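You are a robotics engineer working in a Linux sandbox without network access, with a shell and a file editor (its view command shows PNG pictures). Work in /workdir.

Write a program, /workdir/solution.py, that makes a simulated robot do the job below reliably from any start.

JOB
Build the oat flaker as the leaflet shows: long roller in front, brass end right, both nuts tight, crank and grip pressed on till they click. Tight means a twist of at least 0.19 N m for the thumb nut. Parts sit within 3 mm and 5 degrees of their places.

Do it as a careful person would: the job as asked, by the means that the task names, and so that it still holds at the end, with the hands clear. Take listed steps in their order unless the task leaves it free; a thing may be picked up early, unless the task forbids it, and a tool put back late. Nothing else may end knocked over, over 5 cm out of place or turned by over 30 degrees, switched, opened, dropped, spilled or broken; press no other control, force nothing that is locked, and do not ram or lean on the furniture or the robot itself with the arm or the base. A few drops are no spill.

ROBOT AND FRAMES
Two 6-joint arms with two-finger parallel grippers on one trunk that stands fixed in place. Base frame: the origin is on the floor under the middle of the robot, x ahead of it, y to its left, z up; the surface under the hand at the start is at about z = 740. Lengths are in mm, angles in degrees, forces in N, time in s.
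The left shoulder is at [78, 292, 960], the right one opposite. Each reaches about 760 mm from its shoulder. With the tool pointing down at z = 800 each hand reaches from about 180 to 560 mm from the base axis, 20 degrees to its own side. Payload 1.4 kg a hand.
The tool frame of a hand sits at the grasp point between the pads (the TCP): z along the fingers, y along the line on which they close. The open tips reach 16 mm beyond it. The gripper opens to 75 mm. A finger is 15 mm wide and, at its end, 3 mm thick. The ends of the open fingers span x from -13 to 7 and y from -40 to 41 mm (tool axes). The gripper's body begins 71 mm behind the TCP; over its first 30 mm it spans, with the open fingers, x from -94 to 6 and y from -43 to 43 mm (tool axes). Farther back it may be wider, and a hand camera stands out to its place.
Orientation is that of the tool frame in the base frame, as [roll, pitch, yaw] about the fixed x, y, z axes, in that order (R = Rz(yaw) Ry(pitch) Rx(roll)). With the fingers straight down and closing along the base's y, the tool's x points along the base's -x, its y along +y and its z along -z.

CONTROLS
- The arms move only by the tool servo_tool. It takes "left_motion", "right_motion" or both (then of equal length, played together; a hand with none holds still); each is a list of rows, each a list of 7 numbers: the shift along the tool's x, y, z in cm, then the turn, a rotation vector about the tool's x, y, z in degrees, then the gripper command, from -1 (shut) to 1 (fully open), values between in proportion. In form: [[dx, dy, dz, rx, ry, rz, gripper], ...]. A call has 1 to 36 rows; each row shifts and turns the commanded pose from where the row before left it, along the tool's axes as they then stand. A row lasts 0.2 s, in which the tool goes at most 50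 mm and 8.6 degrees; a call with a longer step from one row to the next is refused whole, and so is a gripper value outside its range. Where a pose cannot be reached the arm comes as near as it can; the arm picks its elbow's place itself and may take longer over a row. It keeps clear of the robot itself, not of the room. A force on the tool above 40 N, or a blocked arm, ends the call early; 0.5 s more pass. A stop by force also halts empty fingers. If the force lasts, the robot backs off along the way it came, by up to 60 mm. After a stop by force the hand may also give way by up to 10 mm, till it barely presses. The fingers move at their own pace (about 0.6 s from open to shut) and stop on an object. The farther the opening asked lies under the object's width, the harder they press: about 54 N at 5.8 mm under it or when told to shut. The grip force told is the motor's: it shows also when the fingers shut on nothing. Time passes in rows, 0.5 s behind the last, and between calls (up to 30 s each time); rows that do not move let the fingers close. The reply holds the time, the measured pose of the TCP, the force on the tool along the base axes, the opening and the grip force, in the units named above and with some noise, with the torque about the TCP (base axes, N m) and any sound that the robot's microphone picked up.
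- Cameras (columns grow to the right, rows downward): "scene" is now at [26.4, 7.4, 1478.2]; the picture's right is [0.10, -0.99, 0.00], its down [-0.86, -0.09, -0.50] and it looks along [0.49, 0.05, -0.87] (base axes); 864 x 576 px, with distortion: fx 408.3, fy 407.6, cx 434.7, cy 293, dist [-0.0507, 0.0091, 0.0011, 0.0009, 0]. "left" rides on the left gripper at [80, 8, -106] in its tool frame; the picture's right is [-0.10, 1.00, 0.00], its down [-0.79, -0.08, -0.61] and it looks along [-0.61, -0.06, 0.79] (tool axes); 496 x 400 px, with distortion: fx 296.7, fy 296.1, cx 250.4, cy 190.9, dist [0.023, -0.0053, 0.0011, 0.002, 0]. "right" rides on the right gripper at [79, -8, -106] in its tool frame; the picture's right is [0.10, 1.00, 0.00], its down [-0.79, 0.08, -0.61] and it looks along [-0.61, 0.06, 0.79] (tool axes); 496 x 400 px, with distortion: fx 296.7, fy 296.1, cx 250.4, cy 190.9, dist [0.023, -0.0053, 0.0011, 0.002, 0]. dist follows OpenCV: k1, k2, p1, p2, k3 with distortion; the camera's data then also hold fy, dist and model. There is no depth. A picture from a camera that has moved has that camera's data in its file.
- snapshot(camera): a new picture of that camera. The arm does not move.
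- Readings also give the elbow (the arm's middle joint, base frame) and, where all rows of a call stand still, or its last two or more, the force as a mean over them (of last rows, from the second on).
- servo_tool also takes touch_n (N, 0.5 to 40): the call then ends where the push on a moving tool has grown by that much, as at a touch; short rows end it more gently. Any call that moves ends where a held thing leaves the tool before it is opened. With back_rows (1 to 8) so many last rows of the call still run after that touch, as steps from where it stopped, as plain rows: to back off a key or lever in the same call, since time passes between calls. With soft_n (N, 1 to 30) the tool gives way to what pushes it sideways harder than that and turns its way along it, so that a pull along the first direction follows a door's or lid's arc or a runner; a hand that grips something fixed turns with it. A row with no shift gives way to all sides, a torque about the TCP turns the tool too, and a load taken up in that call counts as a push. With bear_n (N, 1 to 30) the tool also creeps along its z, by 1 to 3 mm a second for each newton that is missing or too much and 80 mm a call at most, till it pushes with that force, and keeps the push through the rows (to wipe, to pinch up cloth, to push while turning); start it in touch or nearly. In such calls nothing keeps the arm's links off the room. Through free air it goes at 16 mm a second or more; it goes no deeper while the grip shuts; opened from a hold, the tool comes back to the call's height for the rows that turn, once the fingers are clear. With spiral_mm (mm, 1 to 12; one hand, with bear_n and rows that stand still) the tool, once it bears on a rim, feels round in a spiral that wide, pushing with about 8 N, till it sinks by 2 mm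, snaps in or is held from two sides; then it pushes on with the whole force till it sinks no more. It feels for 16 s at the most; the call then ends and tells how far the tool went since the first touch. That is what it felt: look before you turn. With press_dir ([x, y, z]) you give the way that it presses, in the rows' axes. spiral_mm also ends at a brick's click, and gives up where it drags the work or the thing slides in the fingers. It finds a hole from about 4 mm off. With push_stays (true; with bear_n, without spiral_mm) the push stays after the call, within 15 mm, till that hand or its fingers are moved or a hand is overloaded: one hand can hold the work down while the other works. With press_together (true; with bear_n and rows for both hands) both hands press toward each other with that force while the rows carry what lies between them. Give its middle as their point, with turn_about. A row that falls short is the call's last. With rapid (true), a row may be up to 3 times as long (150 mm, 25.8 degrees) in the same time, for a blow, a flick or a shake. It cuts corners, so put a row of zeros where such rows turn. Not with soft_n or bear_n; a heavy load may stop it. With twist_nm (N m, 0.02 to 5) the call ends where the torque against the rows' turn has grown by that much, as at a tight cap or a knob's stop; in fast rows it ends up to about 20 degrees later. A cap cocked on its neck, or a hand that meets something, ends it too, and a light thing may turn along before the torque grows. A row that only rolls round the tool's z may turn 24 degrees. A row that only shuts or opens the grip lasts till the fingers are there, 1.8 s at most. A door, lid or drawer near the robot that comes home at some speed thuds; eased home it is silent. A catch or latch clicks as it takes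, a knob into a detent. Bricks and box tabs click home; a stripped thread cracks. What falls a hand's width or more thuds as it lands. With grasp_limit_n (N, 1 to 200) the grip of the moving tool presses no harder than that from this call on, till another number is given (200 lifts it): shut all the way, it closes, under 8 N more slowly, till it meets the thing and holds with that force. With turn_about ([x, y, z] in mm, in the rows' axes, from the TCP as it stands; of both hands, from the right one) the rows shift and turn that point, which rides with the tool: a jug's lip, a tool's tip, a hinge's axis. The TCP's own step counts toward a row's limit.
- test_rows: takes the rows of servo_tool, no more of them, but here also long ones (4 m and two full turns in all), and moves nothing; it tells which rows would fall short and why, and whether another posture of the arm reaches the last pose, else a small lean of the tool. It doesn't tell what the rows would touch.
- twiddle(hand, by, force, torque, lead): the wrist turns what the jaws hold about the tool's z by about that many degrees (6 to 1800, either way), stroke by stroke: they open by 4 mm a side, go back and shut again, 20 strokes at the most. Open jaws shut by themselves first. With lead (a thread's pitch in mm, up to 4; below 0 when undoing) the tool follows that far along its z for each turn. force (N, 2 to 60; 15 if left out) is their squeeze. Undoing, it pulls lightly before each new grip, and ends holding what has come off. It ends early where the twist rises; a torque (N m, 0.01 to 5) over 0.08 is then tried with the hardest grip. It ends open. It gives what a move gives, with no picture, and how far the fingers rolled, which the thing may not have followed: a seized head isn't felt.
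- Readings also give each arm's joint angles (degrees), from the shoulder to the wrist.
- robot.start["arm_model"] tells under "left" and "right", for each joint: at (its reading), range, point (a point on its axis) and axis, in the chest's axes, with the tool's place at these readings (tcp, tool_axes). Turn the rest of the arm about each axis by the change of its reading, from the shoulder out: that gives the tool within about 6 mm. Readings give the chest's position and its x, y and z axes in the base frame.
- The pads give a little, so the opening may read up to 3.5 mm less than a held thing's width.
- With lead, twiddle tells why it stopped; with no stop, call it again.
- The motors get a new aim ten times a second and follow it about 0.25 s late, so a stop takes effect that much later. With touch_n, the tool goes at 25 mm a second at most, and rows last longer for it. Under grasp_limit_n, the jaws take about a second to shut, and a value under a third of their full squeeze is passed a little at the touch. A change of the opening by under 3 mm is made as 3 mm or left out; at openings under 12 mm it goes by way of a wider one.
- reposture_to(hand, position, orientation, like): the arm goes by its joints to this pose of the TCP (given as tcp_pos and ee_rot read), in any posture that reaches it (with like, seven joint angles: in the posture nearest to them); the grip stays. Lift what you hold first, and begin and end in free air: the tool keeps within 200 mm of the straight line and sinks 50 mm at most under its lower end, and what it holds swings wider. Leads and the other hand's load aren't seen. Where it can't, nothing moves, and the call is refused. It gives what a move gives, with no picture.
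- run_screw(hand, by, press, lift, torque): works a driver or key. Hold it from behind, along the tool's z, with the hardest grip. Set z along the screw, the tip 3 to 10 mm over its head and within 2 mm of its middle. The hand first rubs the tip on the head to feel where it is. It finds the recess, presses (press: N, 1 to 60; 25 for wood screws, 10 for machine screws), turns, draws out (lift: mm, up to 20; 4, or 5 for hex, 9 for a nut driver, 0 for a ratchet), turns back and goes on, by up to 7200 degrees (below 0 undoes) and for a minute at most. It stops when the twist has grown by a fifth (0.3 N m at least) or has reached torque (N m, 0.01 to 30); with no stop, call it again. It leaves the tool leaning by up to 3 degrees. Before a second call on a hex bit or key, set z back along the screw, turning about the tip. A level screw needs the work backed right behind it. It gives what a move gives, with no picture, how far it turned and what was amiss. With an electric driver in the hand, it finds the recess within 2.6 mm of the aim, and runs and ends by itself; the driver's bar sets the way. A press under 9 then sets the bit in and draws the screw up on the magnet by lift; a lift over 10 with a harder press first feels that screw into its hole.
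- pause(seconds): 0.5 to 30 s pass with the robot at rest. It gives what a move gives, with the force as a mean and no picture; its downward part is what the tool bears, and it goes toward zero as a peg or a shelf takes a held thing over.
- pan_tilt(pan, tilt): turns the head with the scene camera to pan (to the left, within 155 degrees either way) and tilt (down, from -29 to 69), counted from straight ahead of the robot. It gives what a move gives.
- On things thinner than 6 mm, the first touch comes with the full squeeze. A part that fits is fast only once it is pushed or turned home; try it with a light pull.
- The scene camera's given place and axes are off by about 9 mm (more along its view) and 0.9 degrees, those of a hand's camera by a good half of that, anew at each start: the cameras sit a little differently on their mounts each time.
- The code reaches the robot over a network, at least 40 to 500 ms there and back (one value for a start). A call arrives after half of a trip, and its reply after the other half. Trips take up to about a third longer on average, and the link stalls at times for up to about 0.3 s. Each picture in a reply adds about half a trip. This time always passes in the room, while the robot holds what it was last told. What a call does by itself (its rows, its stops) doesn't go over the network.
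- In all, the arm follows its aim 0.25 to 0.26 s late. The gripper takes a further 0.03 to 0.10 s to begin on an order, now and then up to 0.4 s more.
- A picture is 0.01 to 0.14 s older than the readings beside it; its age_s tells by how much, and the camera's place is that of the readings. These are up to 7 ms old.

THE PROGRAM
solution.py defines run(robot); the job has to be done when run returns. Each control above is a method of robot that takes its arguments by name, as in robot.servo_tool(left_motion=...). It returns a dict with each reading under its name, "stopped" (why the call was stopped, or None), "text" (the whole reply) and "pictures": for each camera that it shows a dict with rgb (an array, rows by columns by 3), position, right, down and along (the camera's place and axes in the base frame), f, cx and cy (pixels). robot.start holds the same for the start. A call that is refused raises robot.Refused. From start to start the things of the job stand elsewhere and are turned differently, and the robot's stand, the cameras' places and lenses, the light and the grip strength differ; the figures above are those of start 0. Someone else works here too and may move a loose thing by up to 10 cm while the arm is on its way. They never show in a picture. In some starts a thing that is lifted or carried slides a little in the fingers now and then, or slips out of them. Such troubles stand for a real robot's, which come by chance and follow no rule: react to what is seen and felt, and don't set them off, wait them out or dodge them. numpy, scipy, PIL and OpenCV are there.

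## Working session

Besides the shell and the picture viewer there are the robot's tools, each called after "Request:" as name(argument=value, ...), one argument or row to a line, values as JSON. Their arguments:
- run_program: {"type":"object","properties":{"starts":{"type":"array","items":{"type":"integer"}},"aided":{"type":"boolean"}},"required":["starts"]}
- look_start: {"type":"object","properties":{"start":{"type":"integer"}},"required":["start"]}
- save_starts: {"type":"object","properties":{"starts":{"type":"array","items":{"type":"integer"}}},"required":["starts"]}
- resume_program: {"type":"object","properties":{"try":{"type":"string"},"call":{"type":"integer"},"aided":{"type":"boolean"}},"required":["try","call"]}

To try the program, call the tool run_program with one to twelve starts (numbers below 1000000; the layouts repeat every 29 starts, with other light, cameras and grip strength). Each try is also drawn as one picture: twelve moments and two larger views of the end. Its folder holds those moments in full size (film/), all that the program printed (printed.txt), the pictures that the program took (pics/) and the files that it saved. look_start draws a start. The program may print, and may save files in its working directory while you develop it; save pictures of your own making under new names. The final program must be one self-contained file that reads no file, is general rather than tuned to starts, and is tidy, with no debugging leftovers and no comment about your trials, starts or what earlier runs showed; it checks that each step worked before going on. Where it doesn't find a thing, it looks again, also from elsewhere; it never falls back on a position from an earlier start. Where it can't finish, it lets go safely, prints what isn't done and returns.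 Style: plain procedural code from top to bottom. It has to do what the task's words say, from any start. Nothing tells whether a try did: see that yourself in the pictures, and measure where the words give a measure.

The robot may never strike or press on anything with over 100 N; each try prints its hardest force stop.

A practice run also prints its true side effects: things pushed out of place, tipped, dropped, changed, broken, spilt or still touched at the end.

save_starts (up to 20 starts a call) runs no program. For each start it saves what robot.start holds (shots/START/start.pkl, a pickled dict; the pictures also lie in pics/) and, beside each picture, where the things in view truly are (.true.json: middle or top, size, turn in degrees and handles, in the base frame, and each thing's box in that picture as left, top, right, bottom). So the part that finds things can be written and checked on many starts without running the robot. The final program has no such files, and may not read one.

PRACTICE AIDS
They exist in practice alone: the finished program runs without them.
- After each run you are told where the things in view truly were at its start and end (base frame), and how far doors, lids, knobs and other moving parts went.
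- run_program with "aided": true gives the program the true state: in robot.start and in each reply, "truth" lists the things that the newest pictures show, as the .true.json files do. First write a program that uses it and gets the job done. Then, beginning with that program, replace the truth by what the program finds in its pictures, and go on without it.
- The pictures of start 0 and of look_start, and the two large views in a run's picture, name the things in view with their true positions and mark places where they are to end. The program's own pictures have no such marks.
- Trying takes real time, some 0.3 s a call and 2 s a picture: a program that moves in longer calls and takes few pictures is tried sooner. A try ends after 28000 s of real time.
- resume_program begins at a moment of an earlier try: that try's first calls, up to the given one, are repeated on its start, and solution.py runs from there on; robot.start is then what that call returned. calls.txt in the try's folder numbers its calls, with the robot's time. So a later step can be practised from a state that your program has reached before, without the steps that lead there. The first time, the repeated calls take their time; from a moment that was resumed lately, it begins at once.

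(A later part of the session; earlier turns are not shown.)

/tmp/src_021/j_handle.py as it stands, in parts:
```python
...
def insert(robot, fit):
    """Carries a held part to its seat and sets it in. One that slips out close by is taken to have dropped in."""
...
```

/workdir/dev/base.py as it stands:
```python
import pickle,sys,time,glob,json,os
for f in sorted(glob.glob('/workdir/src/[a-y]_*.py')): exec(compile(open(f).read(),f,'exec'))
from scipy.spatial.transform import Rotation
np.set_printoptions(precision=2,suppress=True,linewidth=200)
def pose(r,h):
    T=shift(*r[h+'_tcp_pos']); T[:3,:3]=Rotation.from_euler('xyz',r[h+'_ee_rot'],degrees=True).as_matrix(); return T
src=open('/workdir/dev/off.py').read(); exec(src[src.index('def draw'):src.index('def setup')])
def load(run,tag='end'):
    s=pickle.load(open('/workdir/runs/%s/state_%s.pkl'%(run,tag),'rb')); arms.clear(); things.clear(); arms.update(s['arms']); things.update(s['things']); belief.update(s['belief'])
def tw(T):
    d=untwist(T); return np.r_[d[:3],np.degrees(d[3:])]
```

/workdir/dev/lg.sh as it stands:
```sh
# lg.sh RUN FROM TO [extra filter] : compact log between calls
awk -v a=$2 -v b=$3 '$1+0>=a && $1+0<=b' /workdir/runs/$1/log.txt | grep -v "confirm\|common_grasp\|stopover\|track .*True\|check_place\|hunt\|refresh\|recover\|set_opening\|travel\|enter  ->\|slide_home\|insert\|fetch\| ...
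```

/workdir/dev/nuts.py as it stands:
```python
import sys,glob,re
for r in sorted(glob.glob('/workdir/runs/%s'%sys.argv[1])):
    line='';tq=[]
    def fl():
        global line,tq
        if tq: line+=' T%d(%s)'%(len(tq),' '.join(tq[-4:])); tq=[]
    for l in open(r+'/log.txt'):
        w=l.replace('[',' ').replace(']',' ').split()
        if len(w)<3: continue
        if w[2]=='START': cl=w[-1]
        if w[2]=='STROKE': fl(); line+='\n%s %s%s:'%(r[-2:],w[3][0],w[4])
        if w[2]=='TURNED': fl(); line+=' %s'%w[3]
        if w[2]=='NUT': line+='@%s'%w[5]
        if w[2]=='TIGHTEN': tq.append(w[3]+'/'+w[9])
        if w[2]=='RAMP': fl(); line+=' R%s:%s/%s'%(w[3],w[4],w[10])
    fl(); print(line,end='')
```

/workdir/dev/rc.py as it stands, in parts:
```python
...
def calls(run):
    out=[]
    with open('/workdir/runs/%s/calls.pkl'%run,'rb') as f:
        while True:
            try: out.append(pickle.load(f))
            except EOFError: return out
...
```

```bash
cd /workdir && export OMP_NUM_THREADS=1 OPENBLAS_NUM_THREADS=1; python3 dev/ov.py 021_start26 4 400 714:nut_1:60:raw 726:nut_1:70:raw 726:nut_1:70 732:nut_1:70:raw 1085:nut_1:60:raw 1098:nut_1:70:raw 1098:nut_1:70 1168:nut_1:70 && cp /tmp/m.png /tmp/a.png;  python3 dev/ov.py 021_start24 4 400 1206:nut_1:60:raw 1220:nut_1:70:raw 1220:nut_1:70 1266:nut_1:70  && python3 -c "
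import cv2,numpy as np
cv2.imwrite('/tmp/m.png',np.vstack([cv2.imread('/tmp/a.png'),cv2.imread('/tmp/m.png')]))"; W=160 bash dev/lg.sh 021_start26 700 726
```

```text
 700 1788 inspect True off [1.5 -0.2 24.6] rot [0.1 -0.1 0.1] F [-1. -1. -4.] 
 702 1792 inspect True off [-0.7 -1.5 25.1] rot [-0.2 0.1 0. ] F [0. -0. -3.] 
 702 1792 line_up off [-0.7 -1.5 25.1] rot [-0.2 0.1 0. ] F [0. -0. -3.] (2s)
 702 1792 slide_on 
 703 1796 lead 24..17 off [-0.8 1.1 19.4] rot [0.1 0. 0.1] F [0. 0. -1.] 
 704 1801 lead 18*20 1.5 4.0 off [-0.3 -0.7 14.3] rot [-0.5 -0.2 0.1] F [3. 2. -2.] 
 705 1804 lead 13..0 off [-0.5 0.2 2.8] rot [-0.2 0.1 0.1] F [-5. -4. -2.] 
 706 1808 lead 2*20 3 3 off [0.7 0.4 0.1] rot [-0.5 -0.2 0.1] F [-2. -1. -1.] 
 707 1810 slide_on True off [0.2 1. 0.8] rot [-0.4 -0.1 0.1] F [-3. -2. -3.] 
 707 1810 slide_in off [0.2 1. 0.8] rot [-0.4 -0.1 0.1] F [-3. -2. -3.] (2s)
 710 1813 track keeper 2 False m0.06/q0.26/L677/s2 m0.07/q0.27/L668/s0 moved [0. -0. -0. -0. -0. -0.]
 710 1813 find_among deck base ([0. 0. 130.],[0. 0. 133.],[0. 0. 136.],[0. 0. 142.]) 1..0 True 
 710 1813 ==== DONE 11 126s
 712 1818 ==== STEP 12 nut
 712 1818 take nut 1 [left g93 open30 cost1.1 way[13. 18. 39.]] [0. 0. 25.]
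 712 1818 reach_for nut 1 [left g93 open30 cost1.1 way[13. 18. 39.]] [13. 0. 13.]
 713 1824 is_in_place left nut 1
 714 1824 is_in_place True 
 715 1828 is_in_place left nut 1
 716 1828 is_in_place True 
 722 1843 inspect True off [-2.9 3.1 33.4] rot [0.2 1.1 0.4] F [-1. 2. 0.] 
 723 1847 slide_in 
 723 1847 line_up 14.1
 725 1850 track nut 1 False m0.00/q0.00/L0/s0 m0.00/q0.00/L0/s0 moved [0. 0. 0. -0. 0. -0.]
 726 1850 inspect True off [3.5 -1.4 12.2] rot [-0.2 -0.1 0.2] F [1. -1. 0.] 
```

View /tmp/m.png

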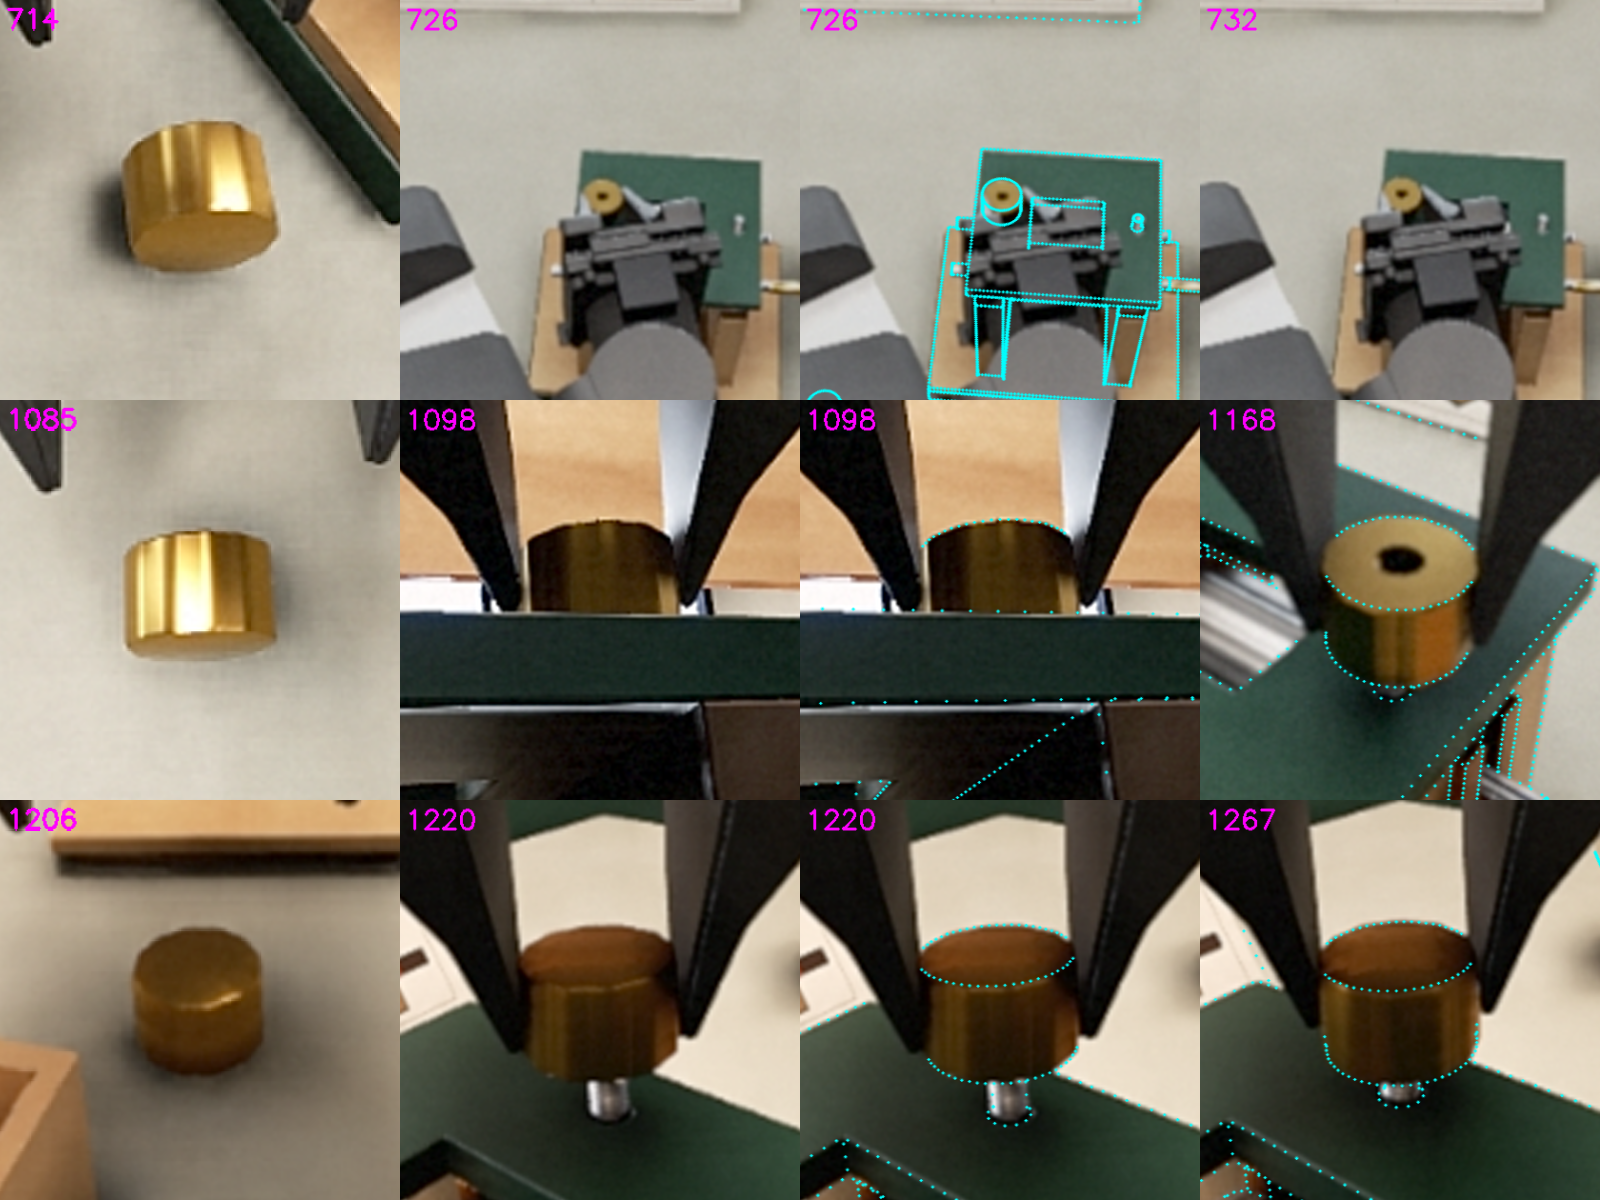

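```bash
cd /workdir && cat dev/ed.py; cat src/a_geom.py | sed -n 1,164p; grep -h BORE runs/021*/log.txt | cut -c1-100
```

```text
def sub(f,a,b,n=1):
    f='/workdir/'+f; s=open(f).read(); assert a in s,(f,a); open(f,'w').write(s.replace(a,b,n))
def between(f,a,b,new):
    f='/workdir/'+f; s=open(f).read(); i=s.index(a); j=s.index(b,i) if b else len(s); open(f,'w').write(s[:i]+new+s[j:])
"""Builds the oat flaker: base, cheeks, bearings, rollers, keepers, deck, nuts, crank, grip, hopper, lid, box.

Lengths are in mm and angles in degrees unless a name says otherwise. Poses are 4x4 matrices.
"""
import itertools

import cv2
import numpy as np
from scipy.spatial import ConvexHull

TABLE = 740.0
HANDS = ("left", "right")
SIDE = {"left": 1, "right": -1}
EYE = np.eye(4)


# ------------------------------------------------------------------ poses

def shift(x=0.0, y=0.0, z=0.0):
    T = np.eye(4)
    T[:3, 3] = x, y, z
    return T


def turn(axis, angle):
    c, s = np.cos(np.radians(angle)), np.sin(np.radians(angle))
    i, j = (axis + 1) % 3, (axis + 2) % 3
    T = np.eye(4)
    T[i, i], T[i, j], T[j, i], T[j, j] = c, -s, s, c
    return T


def inv(T):
    U = np.eye(4)
    U[:3, :3] = T[:3, :3].T
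    U[:3, 3] = -T[:3, :3].T @ T[:3, 3]
    return U


def apply(T, P):
    return np.asarray(P, float) @ T[:3, :3].T + T[:3, 3]


def twist(d):
    """The pose for a shift d[:3] and a rotation vector d[3:] in radians."""
    T = shift(*d[:3])
    T[:3, :3] = cv2.Rodrigues(np.array(d[3:], float))[0]
    return T


def untwist(T):
    R = T[:3, :3]
    w = np.array([R[2, 1] - R[1, 2], R[0, 2] - R[2, 0], R[1, 0] - R[0, 1]]) / 2
    if np.trace(R) < 2.999:
        w = cv2.Rodrigues(R)[0].ravel()
    return np.concatenate([T[:3, 3], w])


def adjoint(T):
    """Carries a small twist from the frame T to the frame that T is given in."""
    x, y, z = T[:3, 3]
    A = np.zeros((6, 6))
    A[:3, :3] = A[3:, 3:] = T[:3, :3]
    A[:3, 3:] = np.array([[0, -z, y], [z, 0, -x], [-y, x, 0]]) @ T[:3, :3]
    return A


def gap(A, B):
    """Distance and angle between two poses."""
    cosine = (np.trace(A[:3, :3].T @ B[:3, :3]) - 1) / 2
    return np.linalg.norm(A[:3, 3] - B[:3, 3]), np.degrees(np.arccos(np.clip(cosine, -1, 1)))


def blend(A, B, share):
    return A @ twist(share * untwist(inv(A) @ B))


def frame(origin, y, z):
    y, z = np.array(y, float) / np.linalg.norm(y), np.array(z, float) / np.linalg.norm(z)
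    T = shift(*origin)
    T[:3, :3] = np.array([np.cross(y, z), y, z]).T
    return T


def heading(v):
    return np.degrees(np.arctan2(v[1], v[0]))


def wrap(angle):
    return (angle + 180) % 360 - 180


def spread(mm, degrees):
    """Standard deviations of a twist from one or three lengths and one or three angles."""
    return np.concatenate([np.ones(3) * mm, np.radians(np.ones(3) * degrees)])


# ------------------------------------------------------------------ shapes

def solid(points, colour=None, smooth=False):
    points = np.array(points, float)
    hull = ConvexHull(points)
    planes, label = np.unique(np.round(hull.equations, 4) + 0.0, axis=0, return_inverse=True)
    normals = planes[label.ravel(), :3]
    edges = []
    for i, triangle in enumerate(hull.simplices):
        for k, j in enumerate(hull.neighbors[i]):
            bend = normals[i] @ normals[j]
            if i < j and bend < 0.9999:
                edges.append((*np.delete(triangle, k), normals[i], normals[j], smooth and bend > 0.8))
    return dict(points=points, planes=planes, edges=edges, faces=(points[hull.simplices], normals), colour=colour)


def box(x, y, z, colour=None):
    """A block; each extent is a pair of limits or a half width."""
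    limits = [(-a, a) if np.isscalar(a) else a for a in (x, y, z)]
    return solid(list(itertools.product(*limits)), colour)


def ring(axis, centre, radius, at, n=20):
    a = np.arange(n) * 2 * np.pi / n
    return np.insert(np.c_[centre[0] + radius * np.cos(a), centre[1] + radius * np.sin(a)], axis, at, axis=1)


def rod(axis, centre, radius, span, colour=None, n=20):
    return solid(np.vstack([ring(axis, centre, radius, at, n) for at in span]), colour, True)


def depth(planes, P):
    """Signed distance (a lower bound outside) from each solid to each point."""
    return (planes[:, :, :3] @ P.T + planes[:, :, 3:]).max(1)


def hull_of(solids, step=4.0):
    """Solids with points along their edges, for telling what touches what."""
    planes = np.zeros((len(solids), max(len(s["planes"]) for s in solids), 4))
    planes[:, :, 3] = -1e6
    wire = []
    for i, s in enumerate(solids):
        planes[i, :len(s["planes"])] = s["planes"]
        for a, b, *_ in s["edges"]:
            a, b = s["points"][a], s["points"][b]
            wire.append(np.linspace(a, b, 2 + int(np.linalg.norm(b - a) / step)))
    wire = np.vstack(wire)
    wire = wire[np.unique(np.round(wire / (step / 3)), axis=0, return_index=True)[1]]
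    points = np.vstack([s["points"] for s in solids])
    low, high = points.min(0), points.max(0)
    return dict(solids=solids, planes=planes, wire=wire, points=points, low=low, high=high,
                mid=(low + high) / 2, radius=np.linalg.norm(points - (low + high) / 2, axis=1).max())


def clearance(a, A, b, B, most):
    """Distance between shape a at pose A and shape b at pose B, as far as it is under `most`."""
    T = inv(A) @ B
    middle = T[:3, :3] @ b["mid"] + T[:3, 3]
    if np.linalg.norm(middle - np.clip(middle, a["low"], a["high"])) > b["radius"] + most:
        return most
    for shape, P in ((a, apply(T, b["wire"])), (b, apply(inv(T), a["wire"]))):
        P = P[((P > shape["low"] - most) & (P < shape["high"] + most)).all(1)]
        if len(P):
            most = min(most, depth(shape["planes"], P).min())
        if most < 0:
            break
    return most
1161  2990 BORE end 47 contrast -0.089805126 eye [216.7 -18.7 148.1]
1576  3864 BORE end 47 contrast -0.044520855 eye [220.3 132.2 -74.5]
2172  4523 BORE end 47 contrast -0.049491882 eye [209.  123.2  92.5]
2202  4592 BORE end 47 contrast -0.060786247 eye [226.5   9.3 134.1]
1908  4902 BORE end 0 contrast 0.009829998 eye [-105.   -66.5  188.3]
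1767  4305 BORE end 47 contrast -0.009135246 eye [159.7   4.2 206.9]
1542  3592 BORE end 47 contrast -0.05390787 eye [215.2 123.8  79.7]
1438  3389 BORE end 47 contrast -0.06634426 eye [ 165.9   10.6 -184.2]
1338  3483 BORE end 47 contrast 0.049079895 eye [219.6 149.6  47.6]
1517  3485 BORE end 0 contrast -0.03312826 eye [-119.9  -10.8 -193.7]
```

```bash
cd /workdir && cat dev/fake.py dev/fake2.py dev/all.sh; python3 dev/nuts.py '021_start1[459]' | cut -c1-700
```

```text
# offline dry run of the planning: kinematic robot, no pictures.  fake.py layouts...
exec(open('/workdir/dev/base.py').read())
import traceback
sys.path.insert(0,'/workdir/dev'); from lay import layout
KIND={'flaker base':'base','flaker cheek':'cheek','bearing keeper':'keeper','bronze bearing':'bearing','short roller':'short','long roller':'long','flaker deck':'deck','flaker hopper':'hopper','flaker hopper lid':'lid','flake box':'box','thumb nut':'nut'}
OUT=[]
def setup(s):
    arms.clear(); things.clear(); belief.update(cov=np.zeros((0,0)),white={},phantoms=[],reserved=[],clicked=False)
    f='/workdir/dev/states/%d.pkl'%s
    for h in HANDS:
        arms[h]=dict(error=ARM_USUAL.copy(),block=new_block(ARM_SPREAD),reading=PARKED[h],aim=PARKED[h],opening=75.,width=75.,holds=None,span=0.,exit=None,trail=np.zeros(6),force=np.zeros(3),torque=np.zeros(3)); note_reading(h,PARKED[h])
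    add_thing('scene',None)
    for kind,count in STOCK.items():
        for k in range(count): add_thing(kind if count==1 else '%s %d'%(kind,k+1),kind)
    def place(kind,T):
        n=[n for n in missing() if things[n]['kind']==kind]
        if n: lay(n[0],T,.5,.5); things[n[0]]['found']=True
    if os.path.exists(f):
        for n,t in pickle.load(open(f,'rb'))['things'].items():
            if t['found']: place(t['kind'],t['local'])
    else:
        for x in layout(s):
            k=KIND.get(x['name'])
            if k:
                T=turn(2,x['yaw']+(90 if k in('long','short') else 0))@PARTS[k]['rests'][0]; c=apply(T,PARTS[k]['mid']); place(k,shift(x['centre'][0]-c[0],x['centre'][1]-c[1],TABLE)@T)
        m=(middle_of('short')+apply(where('long'),(0,0,0)))/2; place('rack',shift(m[0],m[1],TABLE)@turn(2,heading(where('short')[:3,0])))
        b=where('base')[:3,3]; place('leaflet',shift(b[0]+180,b[1],TABLE)@turn(2,-90))
        rng=np.random.default_rng(s)
        for n in missing():
            k=things[n]['kind']
            if k:
                for _ in range(999):
                    T=shift(rng.uniform(320,480),rng.uniform(-350,100),TABLE)@turn(2,rng.uniform(0,360))@PARTS[k]['rests'][rng.integers(PARTS[k]['usual']) if k=='grip' else 0]
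                    if all(clearance(PARTS[k],T,o,U,30)>=30 for o,U in known_shapes(n)): place(k,T); break
    note_bench()
def play(robot,paths,**kw):
    for h,p in paths.items():
        T=p[-1].copy(); u,_,v=np.linalg.svd(T[:3,:3]); T[:3,:3]=u@v; arms[h]['aim']=T; note_reading(h,T); arms[h]['width']=max(arms[h]['opening'],arms[h]['span'],5.7)
    return dict(text='',stopped=None)
look=lambda *a:None
track_loose=track_held=inspect=is_in_place=lambda *a:True
confirm=lambda *a:None
def refresh(robot):
    for h in HANDS: park(robot,h)
def find_among(view,name,host,poses,sd):
    put(name,host,poses[0],spread(.3,.3)); return True
settle=lambda robot,hand,goal,*a,**k: glide(robot,hand,goal)
def insert(robot,fit):
    travel(robot,fit['hand'],tool_over(fit,fit['gates'][0]+22)); glide(robot,fit['hand'],tool_over(fit,5 if things[fit['name']]['kind']=='nut' else 0)); T=where(fit['hand'])
    OUT.append('%s%d'%(fit['hand'][0],np.degrees(np.arccos(min(1,-T[2,2]))))); belief['clicked']=False
_take,_aside,_slide,_so=take,move_aside,plan_slide,set_opening
W={}
def take(robot,name,hold,out):
    W[hold['hand']]=grasps_of(PARTS[things[name]['kind']])['width'][hold['g']]; _take(robot,name,hold,out); W.clear()
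def set_opening(robot,hand,o,*a):
    _so(robot,hand,o,*a)
    if o==0 and hand in W: arms[hand]['width']=W[hand]
_sd=set_down
def set_down(robot,name,hold): OUT.append('~'+name[:4]+'%d'%grasps_of(PARTS[things[name]['kind']])['fault'][hold['g']]); _sd(robot,name,hold)
def plan_slide(path,*a):
    g,c=_slide(path,*a); OUT.append('S%d/%d(%s)'%(c,len(path),','.join("%d@%d"%(x["height"],np.degrees(np.arccos(-x["axes"][2,2]))) for x in g))); return g,c
if os.path.exists('/workdir/dev/fake2.py'): exec(open('/workdir/dev/fake2.py').read())
def keep(f): pickle.dump(dict(arms=arms,things=things,belief=belief),open(f,'wb'))
def back(s,k):
    S=pickle.load(open('/tmp/fk/%d_%d.pkl'%(s,k),'rb')); arms.clear(); things.clear(); arms.update(S['arms']); things.update(S['things']); belief.update(S['belief'])
os.makedirs('/tmp/fk',exist_ok=True)
if __name__=='__main__':
  for s in map(int,sys.argv[1:]):
    setup(s); OUT.clear(); t0=time.time(); worst=0; first=int(os.environ.get('F',0))
    if first:
        if not os.path.exists('/tmp/fk/%d_%d.pkl'%(s,first)): continue
        back(s,first)
    for k,(label,step,*d) in list(enumerate(STEPS))[first:int(os.environ.get('N',99))]:
        t1=time.time(); keep('/tmp/fk/%d_%d.pkl'%(s,k))
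        try: refresh(None); step(None,*d); worst=max(worst,time.time()-t1)
        except Mishap as e: OUT.append('\n   FAIL %d %s: %s'%(k,label,e)); keep('/tmp/fk/%d_99.pkl'%s); break
    print(s,'%.0fs/%.0f'%(time.time()-t0,worst),' '.join(OUT),flush=True)
log=lambda *a:None
track=lambda *a:True
find_bore=lambda robot:None
after_tight=lambda *a:None
def find_swing(robot):
    look_at(robot, "right", apply(where("base"), (105, -5, 75)), 240, 35); put('crank','long',shift(86),spread(.3,.3))
_rd,_ns,_pc,_pp=run_down,nut_stroke,press_home,press_pose
TW=[0]
def twist_felt(hand): TW[0]+=.08; return TW[0]
def run_down(robot,name,seat):
    W.update(left=24,right=24); TW[0]=0; h=_rd(robot,name,seat); W.clear(); return h
def nut_stroke(name,seat):
    h,g=_ns(name,seat); OUT.append('N%s%d'%(h[0],len(g)*6)); return h,g
def press_pose(hand,name,point,way):
    T=_pp(hand,name,point,way); OUT.append('P%s%d/%.2f'%(hand[0],np.degrees(np.arccos(min(1,T[:3,2]@way))),np.linalg.norm(lead_for(hand,T,point,way)[3:]))); return T
def press_home(robot,*a): _pc(robot,*a); belief['clicked']=True
cd /workdir; export OMP_NUM_THREADS=1 OPENBLAS_NUM_THREADS=1
python3 dev/fake.py $(seq 0 2 28) > /tmp/a.txt 2>&1 & python3 dev/fake.py $(seq 1 2 28) > /tmp/b.txt 2>&1; wait; cat /tmp/a.txt /tmp/b.txt

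14 l228: 0.03@5.2 0.04@4.6 0.05@4. 0.09@3.4 0.07@2.7 0.03@2.1 0.11@1.4 T60(0.06/2.2 0.07/2.1 0.04/2. 0.01/2.) 0.01@0.9 0.06@0.4 0.04@-0.3 0.06@-0.7 0.12@-0.8 T19(0.28/0.7 0.24/0.2 0.29/0.4 0.34/0.2)
14 l222: 0.09@5.5 0.07@4.8 0.09@4.1 0.04@3.5 0.01@2.8 0.08@2.1 0.10@1.4 0.09@0.8 0.03@0.1 0.12@-0.5 T32(0.32/0.3 0.32/0.2 0.29/0.2 0.39/0.2)
15 l234: 0.05@5.3 0.07@4.7 0.11@4.1 T60(0.04/1.7 0.07/1.8 0.06/2. 0.05/1.8) 0.05@3.7 0.04@3.2 0.04@2.5 0.07@1.8 0.06@1.2 0.07@0.5 0.10@-0.2 0.08@-0.5 0.13@-0.6 T60(0.29/0.2 0.30/0.2 0.28/0.2 0.26/0.1) 0.26@-0.8 T8(0.22/0. 0.24/0.1 0.21/0.1 0.34/0.1)
15 l198: 0.05@5.5 0.09@5. 0.05@4.3 0.08@4. 0.08@3.2 0.07@2.6 0.02@1.9 0.04@1.3 0.07@0.8 0.06@0.2 0.08@-0.4 0.09@-0.5 0.10@-0.6 0.09@-0.5 0.09@-0.4 0.14@-0.5 T44(0.27/0.1 0.28/0.2 0.30/0.2 0.36/0.2) R500:0.31/0.6 R600:0.35/1.5 R700:0.35/2.9 R800:0.36/4.7 R900:0.38/7.1 R1000:0.40/10.1 R1100:0.44/13.5 R1200:0.31/18. R1300:0.35/22.9 R1400:0.48/27.9 R1500:0.52/33.1 R1600:0.42/39.4
19 l228: 0.08@5.1 0.02@4.5 0.11@3.8 T60(0.06/1.9 0.10/1.9 0.06/1.8 0.07/1.7) 0.07@3.4 0.08@2.8 0.09@2.2 0.04@1.6 0.07@0.9 0.07@0.2 0.07@-0.5 0.21@-0.8 T60(0.33/0.1 0.27/0. 0.24/0.1 0.23/0.1) 0.23@-1.1 T7(0.23/0. 0.25/0.1 0.31/0.1 0.36/0.1)
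19 l222: 0.10@5.3 0.09@4.6 0.09@4. 0.09@3.4 0.10@2.7 0.10@2.1 0.09@1.4 0.04@0.8 0.09@0.1 0.13@-0.6 T60(0.24/0.2 0.26/0.3 0.28/0.3 0.27/0.3) 0.27@-0.7 T7(0.27/0.3 0.27/0.1 0.33/0.3 0.34/0.3) R500:0.40/0.5 R600:0.35/1.6 R700:0.42/2.7 R800:0.47/4.1 R900:0.51/5.5 R1000:0.53/7.5 R1100:0.59/10. R1200:0.63/12.9 R1300:0.60/16. R1400:0.53/20.8 R1500:0.35/27. R1600:0.36/33.6
```

```bash
cd /workdir; diff -rq src /tmp/src_021 && echo same; python3 - <<'E'
import sys,glob,collections
sys.path.insert(0,'dev'); from rc import calls
C=collections.Counter()
for f in sorted(glob.glob('runs/021_start*')):
    for c in calls(f.split('/')[-1]) if not isinstance(calls(f.split('/')[-1]),dict) else calls(f.split('/')[-1]).values():
        out=c[3] if isinstance(c,tuple) and len(c)>3 else c
        if isinstance(out,dict) and 'heard' in out: C[repr(out['heard'])[:90]]+=1
print(C)
E
cat dev/rc.py
```

```text
same
Counter({"'snap'": 16})
import pickle,glob,re,collections,sys
def calls(run):
    out=[]
    with open('/workdir/runs/%s/calls.pkl'%run,'rb') as f:
        while True:
            try: out.append(pickle.load(f))
            except EOFError: return out
if __name__=='__main__':
    C=calls('021_start14')
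    for c in C:
        if c[0] in (1070,1071): print(c[0],list(c[3].keys())); print(c[3]['text'])
    cnt=collections.Counter(); keys=collections.Counter()
    for r in glob.glob('/workdir/runs/021*'):
        for c in calls(r.split('/')[-1]):
            keys.update(c[3].keys())
            for l in c[3]['text'].split('\n'): cnt[re.sub(r'-?[0-9.]+','#',l)[:110]]+=1
    for k,v in cnt.most_common(): print(v,k)
    print(keys)
```

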